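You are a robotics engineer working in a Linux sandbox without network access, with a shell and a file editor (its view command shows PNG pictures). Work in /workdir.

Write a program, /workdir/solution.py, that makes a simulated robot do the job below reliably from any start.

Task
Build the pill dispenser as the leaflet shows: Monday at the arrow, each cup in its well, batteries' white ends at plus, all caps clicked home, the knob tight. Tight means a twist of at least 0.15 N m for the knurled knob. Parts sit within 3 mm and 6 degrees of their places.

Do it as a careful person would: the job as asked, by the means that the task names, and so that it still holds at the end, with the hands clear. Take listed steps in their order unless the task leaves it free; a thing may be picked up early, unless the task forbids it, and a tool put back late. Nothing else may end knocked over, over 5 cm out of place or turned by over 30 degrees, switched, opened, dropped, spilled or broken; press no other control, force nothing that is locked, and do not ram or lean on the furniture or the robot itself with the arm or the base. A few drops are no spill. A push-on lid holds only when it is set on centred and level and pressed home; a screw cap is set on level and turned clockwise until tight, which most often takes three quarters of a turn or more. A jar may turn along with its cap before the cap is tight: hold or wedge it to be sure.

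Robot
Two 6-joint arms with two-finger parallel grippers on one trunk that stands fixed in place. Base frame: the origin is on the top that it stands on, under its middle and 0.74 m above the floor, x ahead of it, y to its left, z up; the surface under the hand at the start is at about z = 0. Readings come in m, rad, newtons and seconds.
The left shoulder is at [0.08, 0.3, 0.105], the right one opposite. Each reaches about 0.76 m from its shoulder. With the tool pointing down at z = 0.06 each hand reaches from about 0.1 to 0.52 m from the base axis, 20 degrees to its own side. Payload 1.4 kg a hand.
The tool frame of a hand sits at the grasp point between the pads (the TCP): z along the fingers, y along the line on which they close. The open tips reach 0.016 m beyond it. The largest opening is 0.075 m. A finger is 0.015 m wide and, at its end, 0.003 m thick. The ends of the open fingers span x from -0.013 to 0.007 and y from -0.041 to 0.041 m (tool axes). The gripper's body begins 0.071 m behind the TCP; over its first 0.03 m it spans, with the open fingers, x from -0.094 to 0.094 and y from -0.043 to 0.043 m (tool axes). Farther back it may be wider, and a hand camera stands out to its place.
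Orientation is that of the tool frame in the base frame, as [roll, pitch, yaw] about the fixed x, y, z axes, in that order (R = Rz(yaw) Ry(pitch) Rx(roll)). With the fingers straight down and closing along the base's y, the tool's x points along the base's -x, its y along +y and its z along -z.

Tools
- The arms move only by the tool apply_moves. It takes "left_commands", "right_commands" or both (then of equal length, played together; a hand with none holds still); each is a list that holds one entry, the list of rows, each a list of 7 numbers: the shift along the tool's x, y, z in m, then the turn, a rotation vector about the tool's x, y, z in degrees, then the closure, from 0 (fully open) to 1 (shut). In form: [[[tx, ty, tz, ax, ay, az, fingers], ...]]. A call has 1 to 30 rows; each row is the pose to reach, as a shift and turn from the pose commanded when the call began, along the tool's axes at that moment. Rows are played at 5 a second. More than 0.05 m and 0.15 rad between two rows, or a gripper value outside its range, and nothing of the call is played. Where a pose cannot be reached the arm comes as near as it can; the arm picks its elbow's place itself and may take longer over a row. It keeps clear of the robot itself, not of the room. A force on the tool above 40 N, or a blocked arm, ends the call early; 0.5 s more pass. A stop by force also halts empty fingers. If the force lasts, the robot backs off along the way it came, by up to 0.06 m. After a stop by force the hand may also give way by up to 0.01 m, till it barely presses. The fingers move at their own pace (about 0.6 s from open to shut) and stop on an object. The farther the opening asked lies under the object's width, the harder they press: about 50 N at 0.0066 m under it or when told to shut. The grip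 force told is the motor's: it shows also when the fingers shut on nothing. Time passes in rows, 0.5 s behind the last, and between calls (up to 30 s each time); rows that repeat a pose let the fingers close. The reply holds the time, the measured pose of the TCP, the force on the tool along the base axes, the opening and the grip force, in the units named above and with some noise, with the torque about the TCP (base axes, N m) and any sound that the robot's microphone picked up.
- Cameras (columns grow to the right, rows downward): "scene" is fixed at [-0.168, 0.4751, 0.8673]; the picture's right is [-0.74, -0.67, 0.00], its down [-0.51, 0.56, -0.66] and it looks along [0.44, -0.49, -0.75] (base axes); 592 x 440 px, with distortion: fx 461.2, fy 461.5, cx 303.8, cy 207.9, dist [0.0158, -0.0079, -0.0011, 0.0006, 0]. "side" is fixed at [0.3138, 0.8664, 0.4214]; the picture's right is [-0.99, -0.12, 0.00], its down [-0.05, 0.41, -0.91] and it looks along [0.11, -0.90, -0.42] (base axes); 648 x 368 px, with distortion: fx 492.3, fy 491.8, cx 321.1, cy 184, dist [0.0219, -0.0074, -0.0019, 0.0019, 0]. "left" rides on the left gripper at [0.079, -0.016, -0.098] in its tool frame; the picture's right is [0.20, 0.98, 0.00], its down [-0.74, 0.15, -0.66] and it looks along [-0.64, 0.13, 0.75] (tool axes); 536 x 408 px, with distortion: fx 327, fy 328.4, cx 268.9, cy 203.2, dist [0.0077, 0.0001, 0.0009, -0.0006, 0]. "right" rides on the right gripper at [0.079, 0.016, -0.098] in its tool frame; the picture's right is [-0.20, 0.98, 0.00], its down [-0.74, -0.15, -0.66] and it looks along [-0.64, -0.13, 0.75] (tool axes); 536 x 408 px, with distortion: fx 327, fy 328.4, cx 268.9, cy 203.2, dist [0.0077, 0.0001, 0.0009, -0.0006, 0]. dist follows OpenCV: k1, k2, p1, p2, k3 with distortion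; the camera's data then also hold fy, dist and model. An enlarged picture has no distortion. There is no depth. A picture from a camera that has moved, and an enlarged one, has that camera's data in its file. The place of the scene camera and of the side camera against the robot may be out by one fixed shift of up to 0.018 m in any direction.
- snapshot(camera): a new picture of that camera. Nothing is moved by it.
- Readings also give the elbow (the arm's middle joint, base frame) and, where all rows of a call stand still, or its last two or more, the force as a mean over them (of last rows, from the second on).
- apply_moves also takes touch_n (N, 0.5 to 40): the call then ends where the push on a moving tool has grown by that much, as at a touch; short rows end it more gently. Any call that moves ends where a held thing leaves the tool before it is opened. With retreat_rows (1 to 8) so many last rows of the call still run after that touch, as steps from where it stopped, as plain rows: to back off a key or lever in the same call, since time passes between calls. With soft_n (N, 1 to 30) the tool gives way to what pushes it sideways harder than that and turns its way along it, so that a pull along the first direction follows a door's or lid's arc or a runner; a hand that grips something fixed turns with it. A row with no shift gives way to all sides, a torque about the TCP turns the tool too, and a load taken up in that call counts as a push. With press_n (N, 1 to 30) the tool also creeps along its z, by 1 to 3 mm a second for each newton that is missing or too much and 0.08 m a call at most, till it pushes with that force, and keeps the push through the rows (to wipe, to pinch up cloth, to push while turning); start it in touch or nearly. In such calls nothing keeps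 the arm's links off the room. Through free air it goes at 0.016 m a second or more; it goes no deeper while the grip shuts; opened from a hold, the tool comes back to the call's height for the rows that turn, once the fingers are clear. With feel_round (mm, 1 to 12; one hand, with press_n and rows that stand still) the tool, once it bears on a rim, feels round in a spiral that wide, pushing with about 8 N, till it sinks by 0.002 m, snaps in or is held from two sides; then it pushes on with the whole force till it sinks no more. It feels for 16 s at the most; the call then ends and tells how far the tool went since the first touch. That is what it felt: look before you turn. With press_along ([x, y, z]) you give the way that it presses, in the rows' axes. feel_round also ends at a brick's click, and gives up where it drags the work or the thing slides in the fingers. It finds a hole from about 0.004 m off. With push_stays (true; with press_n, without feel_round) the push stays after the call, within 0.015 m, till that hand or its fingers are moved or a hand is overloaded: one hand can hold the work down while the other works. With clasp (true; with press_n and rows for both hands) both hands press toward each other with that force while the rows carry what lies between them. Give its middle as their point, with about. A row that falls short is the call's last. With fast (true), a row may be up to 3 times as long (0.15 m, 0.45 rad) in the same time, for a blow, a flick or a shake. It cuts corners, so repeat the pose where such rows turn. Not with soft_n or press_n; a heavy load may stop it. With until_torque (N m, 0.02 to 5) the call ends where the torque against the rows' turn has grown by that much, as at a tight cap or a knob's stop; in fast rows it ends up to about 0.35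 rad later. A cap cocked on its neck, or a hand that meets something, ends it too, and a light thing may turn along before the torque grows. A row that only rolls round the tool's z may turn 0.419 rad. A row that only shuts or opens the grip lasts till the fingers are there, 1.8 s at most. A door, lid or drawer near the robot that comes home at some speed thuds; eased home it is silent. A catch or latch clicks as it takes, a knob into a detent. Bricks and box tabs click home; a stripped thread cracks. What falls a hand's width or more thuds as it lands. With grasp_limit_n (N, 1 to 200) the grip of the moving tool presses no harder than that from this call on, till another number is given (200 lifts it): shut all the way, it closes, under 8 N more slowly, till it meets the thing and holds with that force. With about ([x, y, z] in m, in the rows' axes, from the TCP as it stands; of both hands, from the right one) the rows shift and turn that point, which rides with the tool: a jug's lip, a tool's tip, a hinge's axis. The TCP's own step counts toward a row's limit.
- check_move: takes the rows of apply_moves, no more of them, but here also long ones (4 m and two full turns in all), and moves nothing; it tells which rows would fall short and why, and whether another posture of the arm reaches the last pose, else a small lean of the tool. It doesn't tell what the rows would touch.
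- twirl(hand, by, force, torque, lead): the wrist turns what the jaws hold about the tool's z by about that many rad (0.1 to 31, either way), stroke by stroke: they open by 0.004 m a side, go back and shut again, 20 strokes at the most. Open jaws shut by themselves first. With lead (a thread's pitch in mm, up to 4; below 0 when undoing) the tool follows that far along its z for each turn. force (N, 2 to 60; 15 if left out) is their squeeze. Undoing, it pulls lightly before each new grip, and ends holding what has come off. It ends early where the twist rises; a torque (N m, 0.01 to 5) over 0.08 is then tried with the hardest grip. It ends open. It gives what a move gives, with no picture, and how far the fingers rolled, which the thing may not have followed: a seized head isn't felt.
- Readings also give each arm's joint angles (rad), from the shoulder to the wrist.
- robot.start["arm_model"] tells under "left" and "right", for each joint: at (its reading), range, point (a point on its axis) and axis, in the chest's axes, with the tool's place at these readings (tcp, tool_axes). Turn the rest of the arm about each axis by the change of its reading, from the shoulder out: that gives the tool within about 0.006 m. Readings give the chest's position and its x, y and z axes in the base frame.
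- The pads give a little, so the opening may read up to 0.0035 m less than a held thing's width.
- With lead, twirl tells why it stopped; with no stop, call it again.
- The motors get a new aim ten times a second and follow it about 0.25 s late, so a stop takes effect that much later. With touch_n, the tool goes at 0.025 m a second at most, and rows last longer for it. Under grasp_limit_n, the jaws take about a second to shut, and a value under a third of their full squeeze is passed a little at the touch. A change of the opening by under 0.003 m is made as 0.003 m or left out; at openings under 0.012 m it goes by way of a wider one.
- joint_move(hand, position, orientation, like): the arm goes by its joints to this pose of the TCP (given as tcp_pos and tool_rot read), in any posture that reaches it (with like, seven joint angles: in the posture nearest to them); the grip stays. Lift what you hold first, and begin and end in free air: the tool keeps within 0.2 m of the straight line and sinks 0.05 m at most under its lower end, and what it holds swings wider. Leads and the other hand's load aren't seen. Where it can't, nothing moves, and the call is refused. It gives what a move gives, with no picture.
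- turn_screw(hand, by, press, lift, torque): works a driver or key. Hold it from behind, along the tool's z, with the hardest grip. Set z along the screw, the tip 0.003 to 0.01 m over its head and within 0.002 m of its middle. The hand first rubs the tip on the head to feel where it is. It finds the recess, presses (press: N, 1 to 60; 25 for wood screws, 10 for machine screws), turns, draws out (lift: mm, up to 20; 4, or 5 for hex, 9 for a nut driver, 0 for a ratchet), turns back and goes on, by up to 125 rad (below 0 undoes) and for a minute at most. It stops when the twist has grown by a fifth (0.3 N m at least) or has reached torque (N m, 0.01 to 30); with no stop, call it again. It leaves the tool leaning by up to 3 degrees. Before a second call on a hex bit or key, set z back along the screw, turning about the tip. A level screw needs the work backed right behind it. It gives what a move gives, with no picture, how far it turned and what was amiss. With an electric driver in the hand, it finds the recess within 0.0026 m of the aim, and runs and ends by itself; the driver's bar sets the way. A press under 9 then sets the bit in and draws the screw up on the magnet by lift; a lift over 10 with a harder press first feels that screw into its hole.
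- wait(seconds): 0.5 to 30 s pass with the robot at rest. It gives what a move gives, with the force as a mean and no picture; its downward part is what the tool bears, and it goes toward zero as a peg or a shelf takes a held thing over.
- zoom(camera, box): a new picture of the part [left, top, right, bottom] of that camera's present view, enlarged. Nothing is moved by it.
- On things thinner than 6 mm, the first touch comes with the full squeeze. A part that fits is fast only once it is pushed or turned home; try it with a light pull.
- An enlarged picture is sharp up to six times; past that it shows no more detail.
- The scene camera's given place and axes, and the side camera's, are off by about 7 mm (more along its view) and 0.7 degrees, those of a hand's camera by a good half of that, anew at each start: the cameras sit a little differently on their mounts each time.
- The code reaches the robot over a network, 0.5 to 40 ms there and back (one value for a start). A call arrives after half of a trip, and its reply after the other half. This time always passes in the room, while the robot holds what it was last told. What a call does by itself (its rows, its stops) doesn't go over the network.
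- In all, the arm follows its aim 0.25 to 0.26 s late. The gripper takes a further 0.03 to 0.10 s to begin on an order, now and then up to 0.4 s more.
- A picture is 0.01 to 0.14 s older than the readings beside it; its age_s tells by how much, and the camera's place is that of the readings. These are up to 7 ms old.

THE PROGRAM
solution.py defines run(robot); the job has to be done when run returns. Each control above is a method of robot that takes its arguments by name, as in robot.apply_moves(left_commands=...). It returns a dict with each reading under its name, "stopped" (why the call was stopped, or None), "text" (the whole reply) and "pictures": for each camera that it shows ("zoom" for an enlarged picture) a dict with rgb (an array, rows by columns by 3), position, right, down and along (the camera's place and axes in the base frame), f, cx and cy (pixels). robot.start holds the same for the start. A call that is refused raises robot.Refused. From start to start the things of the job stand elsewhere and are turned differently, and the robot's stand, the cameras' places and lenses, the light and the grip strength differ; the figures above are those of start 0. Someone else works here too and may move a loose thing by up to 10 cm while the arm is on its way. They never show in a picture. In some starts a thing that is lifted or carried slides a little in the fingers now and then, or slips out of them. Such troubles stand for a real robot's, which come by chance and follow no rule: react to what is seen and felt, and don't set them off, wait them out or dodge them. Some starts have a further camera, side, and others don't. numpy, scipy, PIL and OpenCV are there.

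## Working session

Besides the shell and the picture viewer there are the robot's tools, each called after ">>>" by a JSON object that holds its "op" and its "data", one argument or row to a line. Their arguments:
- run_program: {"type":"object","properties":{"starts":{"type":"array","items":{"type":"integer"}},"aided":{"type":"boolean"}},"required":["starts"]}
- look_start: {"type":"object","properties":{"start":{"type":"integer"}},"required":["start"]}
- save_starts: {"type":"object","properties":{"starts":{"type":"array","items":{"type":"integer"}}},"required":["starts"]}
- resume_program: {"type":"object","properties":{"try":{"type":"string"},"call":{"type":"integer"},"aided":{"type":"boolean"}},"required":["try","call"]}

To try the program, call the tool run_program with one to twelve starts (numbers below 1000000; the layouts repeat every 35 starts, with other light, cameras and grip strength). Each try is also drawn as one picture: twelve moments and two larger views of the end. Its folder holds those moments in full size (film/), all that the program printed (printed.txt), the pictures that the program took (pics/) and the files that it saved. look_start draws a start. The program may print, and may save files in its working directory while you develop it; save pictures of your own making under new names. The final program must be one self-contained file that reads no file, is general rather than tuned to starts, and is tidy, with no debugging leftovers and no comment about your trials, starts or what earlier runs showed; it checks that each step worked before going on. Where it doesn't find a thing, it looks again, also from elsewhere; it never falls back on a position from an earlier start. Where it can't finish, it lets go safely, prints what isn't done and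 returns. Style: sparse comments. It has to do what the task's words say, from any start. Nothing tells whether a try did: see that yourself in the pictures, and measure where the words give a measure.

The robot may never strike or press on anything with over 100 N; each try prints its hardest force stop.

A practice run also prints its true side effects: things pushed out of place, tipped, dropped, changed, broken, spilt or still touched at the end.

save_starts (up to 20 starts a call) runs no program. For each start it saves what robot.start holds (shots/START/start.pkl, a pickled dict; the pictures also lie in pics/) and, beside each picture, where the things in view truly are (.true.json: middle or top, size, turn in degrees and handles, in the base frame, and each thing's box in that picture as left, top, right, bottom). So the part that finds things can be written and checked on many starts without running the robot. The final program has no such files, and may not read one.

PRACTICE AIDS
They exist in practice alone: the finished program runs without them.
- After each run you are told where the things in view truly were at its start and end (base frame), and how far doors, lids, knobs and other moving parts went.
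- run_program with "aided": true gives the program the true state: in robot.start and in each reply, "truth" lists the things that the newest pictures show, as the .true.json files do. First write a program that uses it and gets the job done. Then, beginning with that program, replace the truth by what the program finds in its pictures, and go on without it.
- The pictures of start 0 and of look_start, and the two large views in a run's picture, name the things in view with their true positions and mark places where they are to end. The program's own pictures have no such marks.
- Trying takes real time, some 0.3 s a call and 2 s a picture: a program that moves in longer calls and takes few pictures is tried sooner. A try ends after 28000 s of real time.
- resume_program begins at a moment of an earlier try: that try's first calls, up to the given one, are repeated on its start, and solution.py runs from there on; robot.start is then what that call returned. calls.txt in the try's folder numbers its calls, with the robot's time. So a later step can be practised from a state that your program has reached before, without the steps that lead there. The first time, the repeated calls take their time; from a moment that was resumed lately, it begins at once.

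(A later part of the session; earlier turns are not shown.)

```bash
cd /workdir; for s in 35 39 41 42 44 48 52 53; do echo "== $s"; grep -v "stops so far\|grip\|seen rel" runs/031_start$s/log.txt | grep -B4 "^!!" | awk '/washer/{exit} {print}' | grep -v "^--" | sed 's/(1 is at the shoulder)//' | cut -c1-175; done | head -150
```

```text
== 35
  done TRUE [  1.1  -1.0  -0.2 | -0.0 -0.0 -141.0]
== state 7 call 910 t 591
## Sunday cup right tilt 12 shunned 0 final True call 912 t 591 real 1491 cpu 103
  916 refit Sunday cup 0.00 n 156 [  1.8  -0.1   0.0 | -0.0 -0.0  -0.0]
!! Lost('the Sunday cup is not where it was') persist>fit_in>fetch>grasp>sight_part call 916
## Friday cup right tilt -20 shunned 2 final True call 1072 t 673 real 1680 cpu 112
  1076 refit Friday cup 0.81 n 121 [ -8.3   4.2   0.0 |  0.0  0.1   0.0]
   [1077 check_move] right hand would fall short: row 1 (row 1: the arm would meet the robot's body; short by 0.011 m and 0.0 rad; no clear posture reaches the last pose from 
  1078 lower False to 20.0 [  9.1  -6.8  61.9 | -0.4  0.1   0.9] [ 2.6 -0.4  1.6]
!! Trouble('something is in the way') persist>fit_in>fetch>grasp>approach call 1078
   [1083 check_move] right hand would fall short: row 1, 2, 3 (row 1: the arm would meet the robot's body; short by 0.003 m and 0.07 rad; no clear posture reaches the last pos
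   [1084 check_move] right hand would fall short: row 1, 2, 3 (row 1: the arm would meet the robot's body; short by 0.003 m and 0.07 rad; no clear posture reaches the last pos
   [1085 check_move] right hand would fall short: row 1, 2, 3 (row 1: the arm would meet the robot's body; short by 0.003 m and 0.07 rad; no clear posture reaches the last pos
   [1086 check_move] right hand would fall short: row 1, 2, 3 (row 1: the arm would meet the robot's body; short by 0.003 m and 0.07 rad; no clear posture reaches the last pos
!! NoWay('no way past the robot itself') persist>fit_in>fetch>grasp>travel call 1086
   [1091 check_move] right hand would fall short: row 1, 2, 3, 4 (row 1: the arm would meet the robot's body; short by 0.004 m and 0.07 rad; no clear posture reaches the last 
   [1092 check_move] right hand would fall short: row 1, 2, 3, 4 (row 1: the arm would meet the robot's body; short by 0.004 m and 0.07 rad; no clear posture reaches the last 
   [1093 check_move] right hand would fall short: row 1, 2, 3, 4 (row 1: the arm would meet the robot's body; short by 0.004 m and 0.07 rad; no clear posture reaches the last 
   [1094 check_move] right hand would fall short: row 1, 2, 3, 4 (row 1: the arm would meet the robot's body; short by 0.004 m and 0.07 rad; no clear posture reaches the last 
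!! NoWay('no way past the robot itself') persist>fit_in>fetch>grasp>travel call 1094
== 39
   [134 check_move] right hand would fall short: row 24 (row 24: the arm would meet the robot's body; short by 0.025 m and 0.07 rad; no clear posture reaches the last pose fro
   [135 check_move] right hand would fall short: row 20, 21, 22, 23, 24 (row 20: the arm would meet the other arm; short by 0.014 m and 0.017 rad; no clear posture reaches the
## makeshift battery right [  4.2  21.5  17.7 | -27.6 23.1  -0.0] yaw -130 (np.float64(0.03934489762477926), 0.014) shunned 5 call 136
  140 refit battery 0.00 n 0 [  0.0   0.0   0.0 |  0.0  0.0   0.0]
!! Lost('the battery is not where it was') persist>fit_in>fetch>take_anyhow>grasp>sight_part call 140
  1203 refit cover 0.56 n 512 [ -1.8   2.1  -6.5 | -0.4  0.4   0.3]
  1211 lower True to 15.5 [ -0.7   0.2  16.2 |  0.0 -0.0   0.1] [6.8 1.2 1.8]
  1212 refit cover 0.50 n 548 [  0.8   0.4   0.4 | -0.4  0.4   0.1]
  1218 lower True to 1.5 [  0.6   0.2   2.5 | -0.1 -0.1  -0.1] [4.1 0.4 2.4]
!! Trouble("the hand doesn't get to its place") persist>fit_in>fetch>grasp>centre call 1224
== 41
## alarm lens left tilt -10 shunned 0 final True call 262 t 254 real 662 cpu 64
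  266 refit alarm lens 0.65 n 94 [ -8.5  -7.8   2.4 | -0.0  0.1   0.0]
   [267 check_move] left hand would fall short: row 1 (row 1: the arm would meet the robot's body; short by 0.013 m and 0.0 rad; no clear posture reaches the last pose from he
  268 lower False to 20.0 [ 10.5   8.8 101.9 |  0.2 -0.5   0.0] [2.5 1.2 2. ]
!! Trouble('something is in the way') persist>fit_in>fetch>grasp>approach call 268
   [273 check_move] left hand would fall short: row 1, 2, 3 (row 1: the arm would meet the robot's body; short by 0.005 m and 0.07 rad; no clear posture reaches the last pose 
   [274 check_move] left hand would fall short: row 1, 2, 3 (row 1: the arm would meet the robot's body; short by 0.005 m and 0.07 rad; no clear posture reaches the last pose 
   [275 check_move] left hand would fall short: row 1, 2, 3 (row 1: the arm would meet the robot's body; short by 0.005 m and 0.07 rad; no clear posture reaches the last pose 
   [276 check_move] left hand would fall short: row 1, 2, 3 (row 1: the arm would meet the robot's body; short by 0.005 m and 0.07 rad; no clear posture reaches the last pose 
!! NoWay('no way past the robot itself') persist>fit_in>fetch>grasp>travel call 276
== 42
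## makeshift battery right [  2.8 -21.5  19.8 | 27.3 15.6  -0.0] yaw 94 (np.float64(0.025), 0.014) shunned 26 call 207
  211 refit battery 0.67 n 151 [ -0.3  -1.5   3.0 |  0.1  0.0   0.4]
   [216 check_move] right hand would fall short: row 2 (row 2: the arm would meet the robot's body; short by 0.01 m and 0.0 rad; no clear posture reaches the last pose from he
  217 lower False to 16.0 [  0.5   0.1  38.0 | -0.1 -0.0   0.2] [1.3 7.5 2. ]
!! Trouble('something is in the way') persist>fit_in>fetch>take_anyhow>grasp>approach call 217
  382 refit battery 0.75 n 115 [  1.9  -0.5   3.1 | -0.0 -0.0  -0.6]
  392 lower True to 16.0 [ -0.9  -1.0  14.0 | -0.4 -0.0  -0.0] [-1.6 -3.8  0.7]
  393 refit battery 0.70 n 149 [ -1.6   0.2  -0.5 | -0.0  0.0   0.1]
  399 lower True to 1.5 [  0.5   0.1   2.1 | -0.0 -0.1  -0.1] [-0.2 -0.4  1.8]
!! Trouble('missed the battery') persist>fit_in>fetch>take_anyhow>grasp>shut call 404
   [412 check_move] left hand would fall short: row 21, 22, 23, 24 (row 21: the arm would meet the robot's body; short by 0.004 m and 0.0 rad; another posture of the arm reach
   [413 check_move] left hand would fall short: row 20, 21, 22, 23, 24 (row 20: the arm would meet the robot's body; short by 0.003 m and 0.017 rad; no clear posture reaches t
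## makeshift battery left [  1.9  -0.3  18.4 |  1.7  9.8  -0.0] yaw -10 (np.float64(0.06287182775090308), 0.049) shunned 2 call 414
  418 refit battery 0.00 n 149 [ -0.0  -0.1  -0.0 | -0.0  0.0  -0.0]
!! Lost('the battery is not where it was') persist>fit_in>fetch>take_anyhow>grasp>sight_part call 418
  445 lower True to 16.0 [  0.4  -0.1  16.1 | -0.0  0.0  -0.0] [0.4 0.5 0.8]
  446 refit battery 0.71 n 162 [  0.2   0.5   0.3 |  0.1  0.0  -0.0]
   [451 check_move] left hand would fall short: row 1 (row 1: the arm would meet the robot's body; short by 0.005 m and 0.0 rad; no clear posture reaches the last pose from he
  452 lower False to 1.5 [ -0.2   1.2   7.3 |  0.1  0.0  -0.0] [ 0.1 -0.1  0.5]
!! Trouble('something is in the way') persist>fit_in>fetch>grasp>approach call 452
  done TRUE [  0.2   0.5  -0.2 | -0.0 -0.0 -172.0]
== state 6 call 987 t 543
## Monday cup left tilt 12 shunned 0 final True call 992 t 547 real 1459 cpu 107
  996 refit Monday cup 0.02 n 154 [  6.2 -15.7   4.4 | -0.0 -0.0  -0.0]
!! Lost('the Monday cup is not where it was') persist>fit_in>fetch>grasp>sight_part call 996
  1755 lower False to -2.5 [  1.8  -0.4   6.9 | -0.3 -0.5   0.0] [ 0.5 -0.7  3.9]
  1761 lower True to 17.5 [  0.1   0.3  18.1 |  0.0 -0.0   0.0] [ 0.  -0.8  0.9]
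  1763 refit base 0.30 n 1251 [ -0.1   0.0  -0.1 | -0.3  0.3  -0.1]
   [1781 apply_moves] stopped in row 1 (left hand): the held thing left the tool; the commanded pose is now the measured one
== 44
## makeshift battery hatch right [  1.9   0.0  22.4 |  0.0 10.0   0.0] yaw 0 (np.float64(0.075), 0.064) shunned 0 call 475
  479 refit battery hatch 0.59 n 211 [  1.0   4.2   6.3 |  0.1  0.1  -0.1]
   [482 check_move] right hand would fall short: row 3 (row 3: the arm would meet the robot's body; short by 0.009 m and 0.0 rad; no clear posture reaches the last pose from h
  483 lower False to 18.5 [ -0.7   2.0  40.9 |  0.3 -0.1  -0.0] [-0.8  0.4  1.6]
!! Trouble('something is in the way') persist>fit_in>fetch>take_anyhow>grasp>approach call 483
  1340 refit cover 0.56 n 596 [  0.4   0.0   0.0 | -0.3  0.1   0.1]
  1346 lower True to 1.5 [  0.1  -0.1   1.6 |  0.1  0.2   0.0] [ 0.7 -1.4  2. ]
  1354 refit cover 0.55 n 533 [ -0.0   0.0  -0.5 | -0.3  0.2  -0.1]
   [1356 apply_moves] stopped in row 4 (right hand): the held thing left the tool; the commanded pose is now the measured one
!! Lost('the cover is not where it was') persist>fit_in>fetch>rise>glide>follow>follow>play call 1356
  1568 lower False to -6.5 [ -0.4   0.5  30.5 |  0.1  0.1   0.2] [0.4 4.6 3.9]
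  1574 lower True to 33.5 [ -0.4  -0.3  29.4 | -0.1  0.2   0.3] [-1.2 -2.4 -1.7]
  1575 refit base 0.46 n 505 [ -0.5   0.2   0.3 | -0.1  0.2   0.0]
  1593 lower False to -6.5 [  0.4   0.3  19.9 |  0.2 -0.4  -0.2] [ 0.3 -0.6  0.9]
!! Trouble("the cover doesn't go in") persist>fit_in>insert call 1595
  1773 lower False to -6.5 [  2.4   1.3  31.1 |  0.1 -0.8   0.1] [0.4 2.  4.1]
  1779 lower True to 33.5 [  0.2   0.6  32.0 |  0.1  0.1  -0.1] [ 2.8  1.3 -1.1]
  1780 refit base 0.45 n 509 [  0.4   0.1   0.9 | -0.1  0.2  -0.0]
  1814 lower False to -6.5 [  0.0  -0.9   3.6 | -0.3 -0.2  -0.0] [0.4 1.5 6.1]
!! Trouble("the cover doesn't go in") persist>fit_in>insert call 1822
== 48
  664 refit Tuesday cup 0.75 n 126 [  0.7  -1.6   0.0 | -0.1  0.0   0.0]
   [672 apply_moves] right hand out of reach, approached as far as the arm can: row 2 (row 2: the arm would meet the robot's body; short by 0.004 m and 0.0 rad)
   [673 check_move] right hand would fall short: row 1 (row 1: the arm would meet the robot's body; short by 0.007 m and 0.0 rad; another posture of the arm reaches the last p
  674 lower False to 20.0 [ -1.1   0.0  33.7 |  0.2  0.5  -0.1] [-0.4  0.2  1.2]
!! Trouble('something is in the way') persist>fit_in>fetch>grasp>approach call 674
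  1450 lower False to -2.5 [  0.4  -0.1  10.1 |  0.2 -0.5   0.1] [-1.6 -1.9  1.1]
  1456 lower True to 17.5 [ -0.1  -0.4  18.5 | -0.4 -0.1  -0.0] [8.3 3.1 3.1]
  1458 refit base 0.27 n 1253 [ -0.4   0.9   0.3 |  0.1 -0.0   0.1]
  1476 lower False to -2.5 [  1.3   0.9   1.6 |  0.4 -0.4   0.1] [ 1.3 -0.1  4.1]
== 52
   [660 check_move] right hand would fall short: row 21, 22, 23, 24 (row 21: the arm would meet the robot's body; short by 0.015 m and 0.0 rad; no clear posture reaches the la
## Tuesday cup right tilt -20 shunned 2 final True call 662 t 474 real 1201 cpu 91
  666 refit Tuesday cup 0.74 n 124 [ -1.1   2.8   0.7 |  0.1  0.1  -0.0]
  668 lower False to 20.0 [  2.7  -3.6  52.0 | -0.4 -0.1   0.4] [0.3 0.6 0.6]
!! Trouble('something is in the way') persist>fit_in>fetch>grasp>approach call 668
## Friday cup right tilt -20 shunned 2 final True call 955 t 622 real 1549 cpu 107
  959 refit Friday cup 0.82 n 104 [ -1.3   2.5  -0.0 |  0.1  0.0   0.0]
   [960 check_move] right hand would fall short: row 1 (row 1: the arm would meet the robot's body; short by 0.005 m and 0.0 rad; no clear posture reaches the last pose from h
  961 lower False to 20.0 [  1.6  -5.7  68.5 | -0.5  0.0   0.4] [ 2.5 -1.   0.8]
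!! Trouble('something is in the way') persist>fit_in>fetch>grasp>approach call 961
## Friday cup right tilt -28 shunned 7 final False call 967 t 631 real 1571 cpu 113
  971 refit Friday cup 0.90 n 76 [  0.4  -0.2   0.4 | -0.0  0.0  -0.0]
   [974 check_move] right hand would fall short: row 3 (row 3: the arm would meet the robot's body; short by 0.007 m and 0.0 rad; no clear posture reaches the last pose from h
  975 lower False to 20.0 [ -0.1  -0.4  39.4 |  0.1 -0.0  -0.1] [-1.1 -0.3  1.5]
!! Trouble('something is in the way') persist>fit_in>fetch>grasp>approach call 975
  1428 lower False to -2.5 [ -0.1   0.3   8.8 |  0.2 -0.1   0.1] [0.7 0.4 3.7]
  1434 lower True to 17.5 [  0.1   0.6  18.6 |  0.0 -0.1   0.1] [1.6 0.4 1.1]
  1436 refit base 0.28 n 1376 [ -0.5   0.8  -0.5 |  0.2  0.1   0.1]
  1450 lower False to -2.5 [ -2.5  -1.7  11.7 | -0.1  0.1  -0.2] [-2.4 -0.2  0.6]
== 53
  396 lower True to 18.5 [ -0.0   0.5  20.2 |  0.2 -0.0   0.1] [ 0.2 -1.5  1. ]
  397 refit battery hatch 0.82 n 257 [ -0.0  -0.1  -0.5 | -0.1  0.3  -0.0]
   [398 check_move] left hand would fall short: row 1 (row 1: the arm would meet the robot's body; short by 0.008 m and 0.017 rad; no clear posture reaches the last pose from 
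  399 lower False to 1.5 [  0.0   0.8  20.6 |  0.2 -0.0   0.1] [ 0.1 -0.6  1.5]
!! Trouble('something is in the way') persist>fit_in>fetch>grasp>approach call 399
## Sunday cup right tilt -10 shunned 0 final True call 819 t 541 real 1340 cpu 93
  823 refit Sunday cup 0.73 n 122 [ -4.1   0.9   0.1 | -0.1  0.1   0.0]
   [826 check_move] right hand would fall short: row 2 (row 2: the arm would meet the robot's body; short by 0.004 m and 0.0 rad; another posture of the arm reaches the last p
  827 lower False to 20.0 [  0.1  -0.8  40.8 | -0.4  0.1   0.0] [1.6 1.4 1.3]
!! Trouble('something is in the way') persist>fit_in>fetch>grasp>approach call 827
  1383 lower False to -2.5 [ -0.0  -0.9   8.6 |  0.0 -0.1  -0.1] [2.3 1.1 2.1]
  1389 lower True to 17.5 [ -1.0   0.1  17.2 | -0.0  0.0  -0.0] [1.7 1.  1.4]
  1391 refit base 0.32 n 1185 [ -1.0   1.2  -0.2 |  0.2  0.3   0.1]
  1401 lower False to -2.5 [  0.4  -0.3   8.5 |  0.1 -0.1  -0.1] [ 0.1 -0.1  5.5]
```

```bash
cd /workdir; ls; wc -l src/*; cat dev/build.sh; cat src/10_geom.py src/20_solids.py
```

```text
dev
pics
runs
shots
solution.py
src
start0
v
   121 src/10_geom.py
   151 src/20_solids.py
   167 src/30_parts.py
   247 src/40_vision.py
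   242 src/50_arm.py
   324 src/60_plan.py
   147 src/70_watch.py
   192 src/75_search.py
   331 src/80_job.py
  1922 total
#!/bin/bash
cd /workdir; (for f in src/*.py; do cat $f; done; for f in "$@"; do cat dev/$f.py; done) > solution.py; python -c "compile(open('/workdir/solution.py').read(),'s','exec')"
python /workdir/dev/names.py
"""Builds the weekly pill dispenser in the order of its leaflet.

Every part has a small solid model. The hand cameras fit these models to the edges in their pictures, so that a held
part is steered against its seat as one camera sees both, whatever the error of the arm's own readings.
"""
import copy
import itertools
import re
from functools import partial

import cv2
import numpy as np
from scipy.optimize import least_squares, linear_sum_assignment
from scipy.sparse.csgraph import shortest_path
from scipy.spatial import ConvexHull
from scipy.spatial.transform import Rotation

MM, DEG = 0.001, np.pi / 180
EYE = np.eye(3)
UP = np.array([0.0, 0.0, 1.0])


class Trouble(Exception):
    """A step did not go as meant."""


class NoWay(Trouble):
    """The arm can't get there."""


class Lost(Trouble):
    """A part is not where it was."""

    def __init__(self, part):
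        super().__init__(f'the {part.name} is not where it was')
        self.part = part


# ---------------------------------------------------------------- geometry (on single poses or stacks of them)

def about_axis(axis, angle):
    R, i, j = np.zeros(np.shape(angle) + (3, 3)), (axis + 1) % 3, (axis + 2) % 3
    R[..., axis, axis] = 1
    R[..., i, i] = R[..., j, j] = np.cos(angle)
    R[..., j, i], R[..., i, j] = np.sin(angle), -np.sin(angle)
    return R


rx, ry, rz = (partial(about_axis, axis) for axis in range(3))


def vector(*parts):
    return np.stack(np.broadcast_arrays(*parts), -1).astype(float)


def frame(R=EYE, p=(0, 0, 0)):
    T = np.zeros(np.broadcast_shapes(np.shape(R)[:-2], np.shape(p)[:-1]) + (4, 4))
    T[..., :3, :3], T[..., :3, 3], T[..., 3, 3] = R, p, 1
    return T


def shift(x=0.0, y=0.0, z=0.0):
    return frame(EYE, vector(x, y, z))


def flat(x, y, yaw=0.0, z=0.0):
    return frame(rz(yaw), vector(x, y, z))


def inv(T):
    R = T[..., :3, :3].swapaxes(-1, -2)
    return frame(R, -(R @ T[..., :3, 3:])[..., 0])


def apply(T, points):
    stacked = T.ndim > 2 and np.ndim(points) > 1
    return points @ T[..., :3, :3].swapaxes(-1, -2) + (T[..., None, :3, 3] if stacked else T[..., :3, 3])


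def norm(v):
    return np.sqrt(np.square(v).sum(-1))


def unit(v):
    return v / np.maximum(norm(v), 1e-12)[..., None]


def wrap(angle, period=2 * np.pi):
    return (angle + period / 2) % period - period / 2


def yaw_of(T):
    return np.arctan2(T[..., 1, 0] - T[..., 0, 1], T[..., 0, 0] + T[..., 1, 1])


def lean_of(T):
    return np.arccos(np.clip(T[..., 2, 2], -1, 1))


def levelled(T, z=0.0):
    return flat(T[0, 3], T[1, 3], yaw_of(T), z)


def nudged(T, step):
    """T after a shift step[:3] and a turn step[3:] about its origin, both in the outer axes."""
    return frame(Rotation.from_rotvec(step[..., 3:]).as_matrix() @ T[..., :3, :3], T[..., :3, 3] + step[..., :3])


def between(A, B):
    """The step that nudges A onto B."""
    turn = Rotation.from_matrix(B[..., :3, :3] @ A[..., :3, :3].swapaxes(-1, -2)).as_rotvec()
    return np.concatenate([B[..., :3, 3] - A[..., :3, 3], turn], -1)


def leeway(T, pivot, mm, degrees):
    """The covariance of a pose T that may shift along, and turn about, the axes of `pivot` by so much."""
    R, lever = pivot[:3, :3], np.cross(EYE, pivot[:3, 3] - T[:3, 3])
    modes = np.block([[R, lever @ R], [0 * R, R]]) * np.r_[np.multiply(mm, MM), np.multiply(degrees, DEG)]
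    return modes @ modes.T


# ---------------------------------------------------------------- solids

class Solid:
    """A convex prism, a cylinder or a tube along the z of its own frame, sized in mm. Without a colour it is clear."""

    def __init__(self, z, colour, outline=None, radius=0.0, bore=0.0, at=(0, 0), R=EYE, fillet=0.0, edges='sfc'):
        self.z = np.array(z, float) * MM
        self.colour = None if colour is None else np.array(colour, float)
        self.radius, self.bore, self.fillet = radius * MM, bore * MM, fillet * MM
        self.T = frame(R, np.r_[at, 0][:3] * MM)
        self.edges = edges  # which to look for: s silhouettes, f the foot's rim, c creases
        self.outline = None if outline is None else np.array(outline, float) * MM
        if outline is not None:
            self.sides = np.roll(self.outline, -1, 0) - self.outline
            self.normals = np.c_[unit(self.sides)[:, ::-1] * [1, -1], np.zeros(len(outline))]
            self.offsets = (self.normals[:, :2] * self.outline).sum(1)
        ring = self.radius * rz(np.arange(16) * np.pi / 8)[:, :2, 0] if outline is None else self.outline
        self.corners = np.concatenate([np.c_[ring, np.full(len(ring), height)] for height in self.z])
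        self.reach = norm(ring).max()

    def distance(self, points):
        if self.outline is None:
            out = norm(points[..., :2])
            aside = np.maximum(out - self.radius, self.bore - out) if self.bore else out - self.radius
        else:
            aside = (points @ self.normals.T - self.offsets).max(-1)
        above = np.maximum(points[..., 2] - self.z[1], self.z[0] - points[..., 2])
        return np.where((aside > 0) & (above > 0), np.hypot(aside, above), np.maximum(aside, above))

    def hit(self, eye, rays):
        """Where rays enter the solid (inf if never), and whether they enter by an end face."""
        with np.errstate(divide='ignore', invalid='ignore'):
            a, b = (self.z[:, None] - eye[2]) / rays[:, 2]
            face, leave = np.minimum(a, b), np.maximum(a, b)
            if self.outline is None:
                near, far = self.crossing(eye, rays, self.radius)
            else:
                slope = rays @ self.normals.T
                t = (self.offsets - self.normals @ eye) / slope
                near, far = np.where(slope < 0, t, -np.inf).max(1), np.where(slope >= 0, t, np.inf).min(1)
            enter = np.maximum(face, near)
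            if self.bore:
                near, exit_ = self.crossing(eye, rays, self.bore)
                enter = np.where((near < enter) & (enter < exit_), exit_, enter)
            return np.where((enter < np.minimum(leave, far)) & (enter > 0), enter, np.inf), enter == face

    @staticmethod
    def crossing(eye, rays, radius):
        a, b = (rays[:, :2] ** 2).sum(1), rays[:, :2] @ eye[:2]
        root = np.sqrt(b * b - a * (eye[:2] @ eye[:2] - radius ** 2))
        return (-b - root) / a, (-b + root) / a

    def rims(self, eye, spacing):
        """Points on the edges that face the eye: as if sharp, as rounded, and their directions."""
        pieces = []

        def add(points, along, one, other):
            pieces.append(np.stack(np.broadcast_arrays(points, along, one, other)))

        def line(a, b, one, other):
            n = int(norm(b - a) / spacing + 0.6)
            add(a + (np.arange(n)[:, None] + 0.5) / max(n, 1) * (b - a), unit(b - a), one, other)

        if self.outline is None:
            for radius, sign in ((self.radius, 1), (self.bore, -1)):
                n = max(int(2 * np.pi * radius / spacing), 8) if radius else 0
                a = (np.arange(n) + 0.3) * 2 * np.pi / max(n, 1)
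                out = np.c_[np.cos(a), np.sin(a), 0 * a]
                for z, end in zip(self.z, (-UP, UP)):
                    add(out * radius + UP * z, np.cross(UP, out), end, out * sign)
        else:
            for k, (corner, side) in enumerate(zip(self.outline, self.sides)):
                for z, end in zip(self.z, (-UP, UP)):
                    line(np.r_[corner, z], np.r_[corner + side, z], end, self.normals[k])
                line(np.r_[corner, self.z[0]], np.r_[corner, self.z[1]], self.normals[k - 1], self.normals[k])
        sharp, along, one, other = np.concatenate(pieces, 1)
        facing = ((eye - sharp) * one).sum(1) > 0, ((eye - sharp) * other).sum(1) > 0
        crease = facing[0] & facing[1]
        wanted = np.where(one[:, 2] < 0, 'f' in self.edges, 's' in self.edges)
        keep = (facing[0] != facing[1]) & wanted | crease & ('c' in self.edges) & (along[:, 2] == 0)
        outward = unit(np.cross(along, eye - sharp))
        outward *= np.sign((outward * (one + other)).sum(1))[:, None]
        outward[crease] = unit(one + other)[crease]
        found = [np.stack([sharp, sharp + self.fillet * (outward - one - other), along])[:, keep]]
        if self.outline is None and 's' in self.edges and norm(eye[:2]) > self.radius:
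            pieces.clear()
            for sign in (-1, 1):
                a = np.arctan2(eye[1], eye[0]) + sign * np.arccos(self.radius / norm(eye[:2]))
                foot = self.radius * np.array([np.cos(a), np.sin(a), 0])
                line(foot + UP * (self.z[0] + self.fillet), foot + UP * (self.z[1] - self.fillet), UP, UP)
            found.append(np.concatenate(pieces, 1)[[0, 0, 1]])
        return np.concatenate(found, 1)


class Dome(Solid):
    """The upper half of an ellipsoid that stands on z[0]."""

    def to_ball(self, eye):
        scale = np.array([self.radius, self.radius, np.ptp(self.z)])
        return (eye - UP * self.z[0]) / scale, scale

    def hit(self, eye, rays):
        eye, scale = self.to_ball(eye)
        a, b = ((rays / scale) ** 2).sum(1), rays / scale @ eye
        with np.errstate(invalid='ignore'):
            enter = (-b - np.sqrt(b * b - a * (eye @ eye - 1))) / a
            return np.where(enter > 0, enter, np.inf), enter < 0

    def rims(self, eye, spacing):
        eye, scale = self.to_ball(eye)
        across = unit(np.cross(eye, [0.6, 0.8, 0.0]))
        a = np.arange(0, 2 * np.pi, spacing / self.radius)[:, None]
        out = np.cos(a) * across + np.sin(a) * np.cross(unit(eye), across)
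        points = (eye / (eye @ eye) + out * np.sqrt(max(1 - 1 / (eye @ eye), 0))) * scale + UP * self.z[0]
        return np.stack([points, points, unit(np.cross(eye, out) * scale)])[:, points[:, 2] > self.z[0]]


def box(x, y, z, colour, **more):
    a, b = (x[1] - x[0]) / 2, (y[1] - y[0]) / 2
    return Solid(z, colour, [(-a, -b), (a, -b), (a, b), (-a, b)], at=(np.mean(x), np.mean(y)), **more)


def block(at, size, z, colour, **more):
    return box(at[0] + np.array([-0.5, 0.5]) * size[0], at[1] + np.array([-0.5, 0.5]) * size[1], z, colour, **more)


def disc(radius, z, colour, **more):
    return Solid(z, colour, radius=radius, **more)


def placed(solids, T):
    copies = [copy.copy(solid) for solid in solids]
    for solid in copies:
        solid.T = T @ solid.T
    return copies


def distance_to(solids, points, limit):
    """How far each point is from the nearest solid, up to a limit."""
    shape, points = points.shape[:-1], points.reshape(-1, 3)
    least = np.full(len(points), float(limit))
    x, y, z = np.ascontiguousarray(points.T)
    for solid in solids:
        corners = apply(solid.T, solid.corners)
        low, high = corners.min(0) - limit, corners.max(0) + limit
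        near = np.flatnonzero((z < high[2]) & (y > low[1]) & (y < high[1]) & (x > low[0]) & (x < high[0]))
        if len(near):
            least[near] = np.minimum(least[near], solid.distance((points[near] - solid.T[:3, 3]) @ solid.T[:3, :3]))
    return least.reshape(shape)
```

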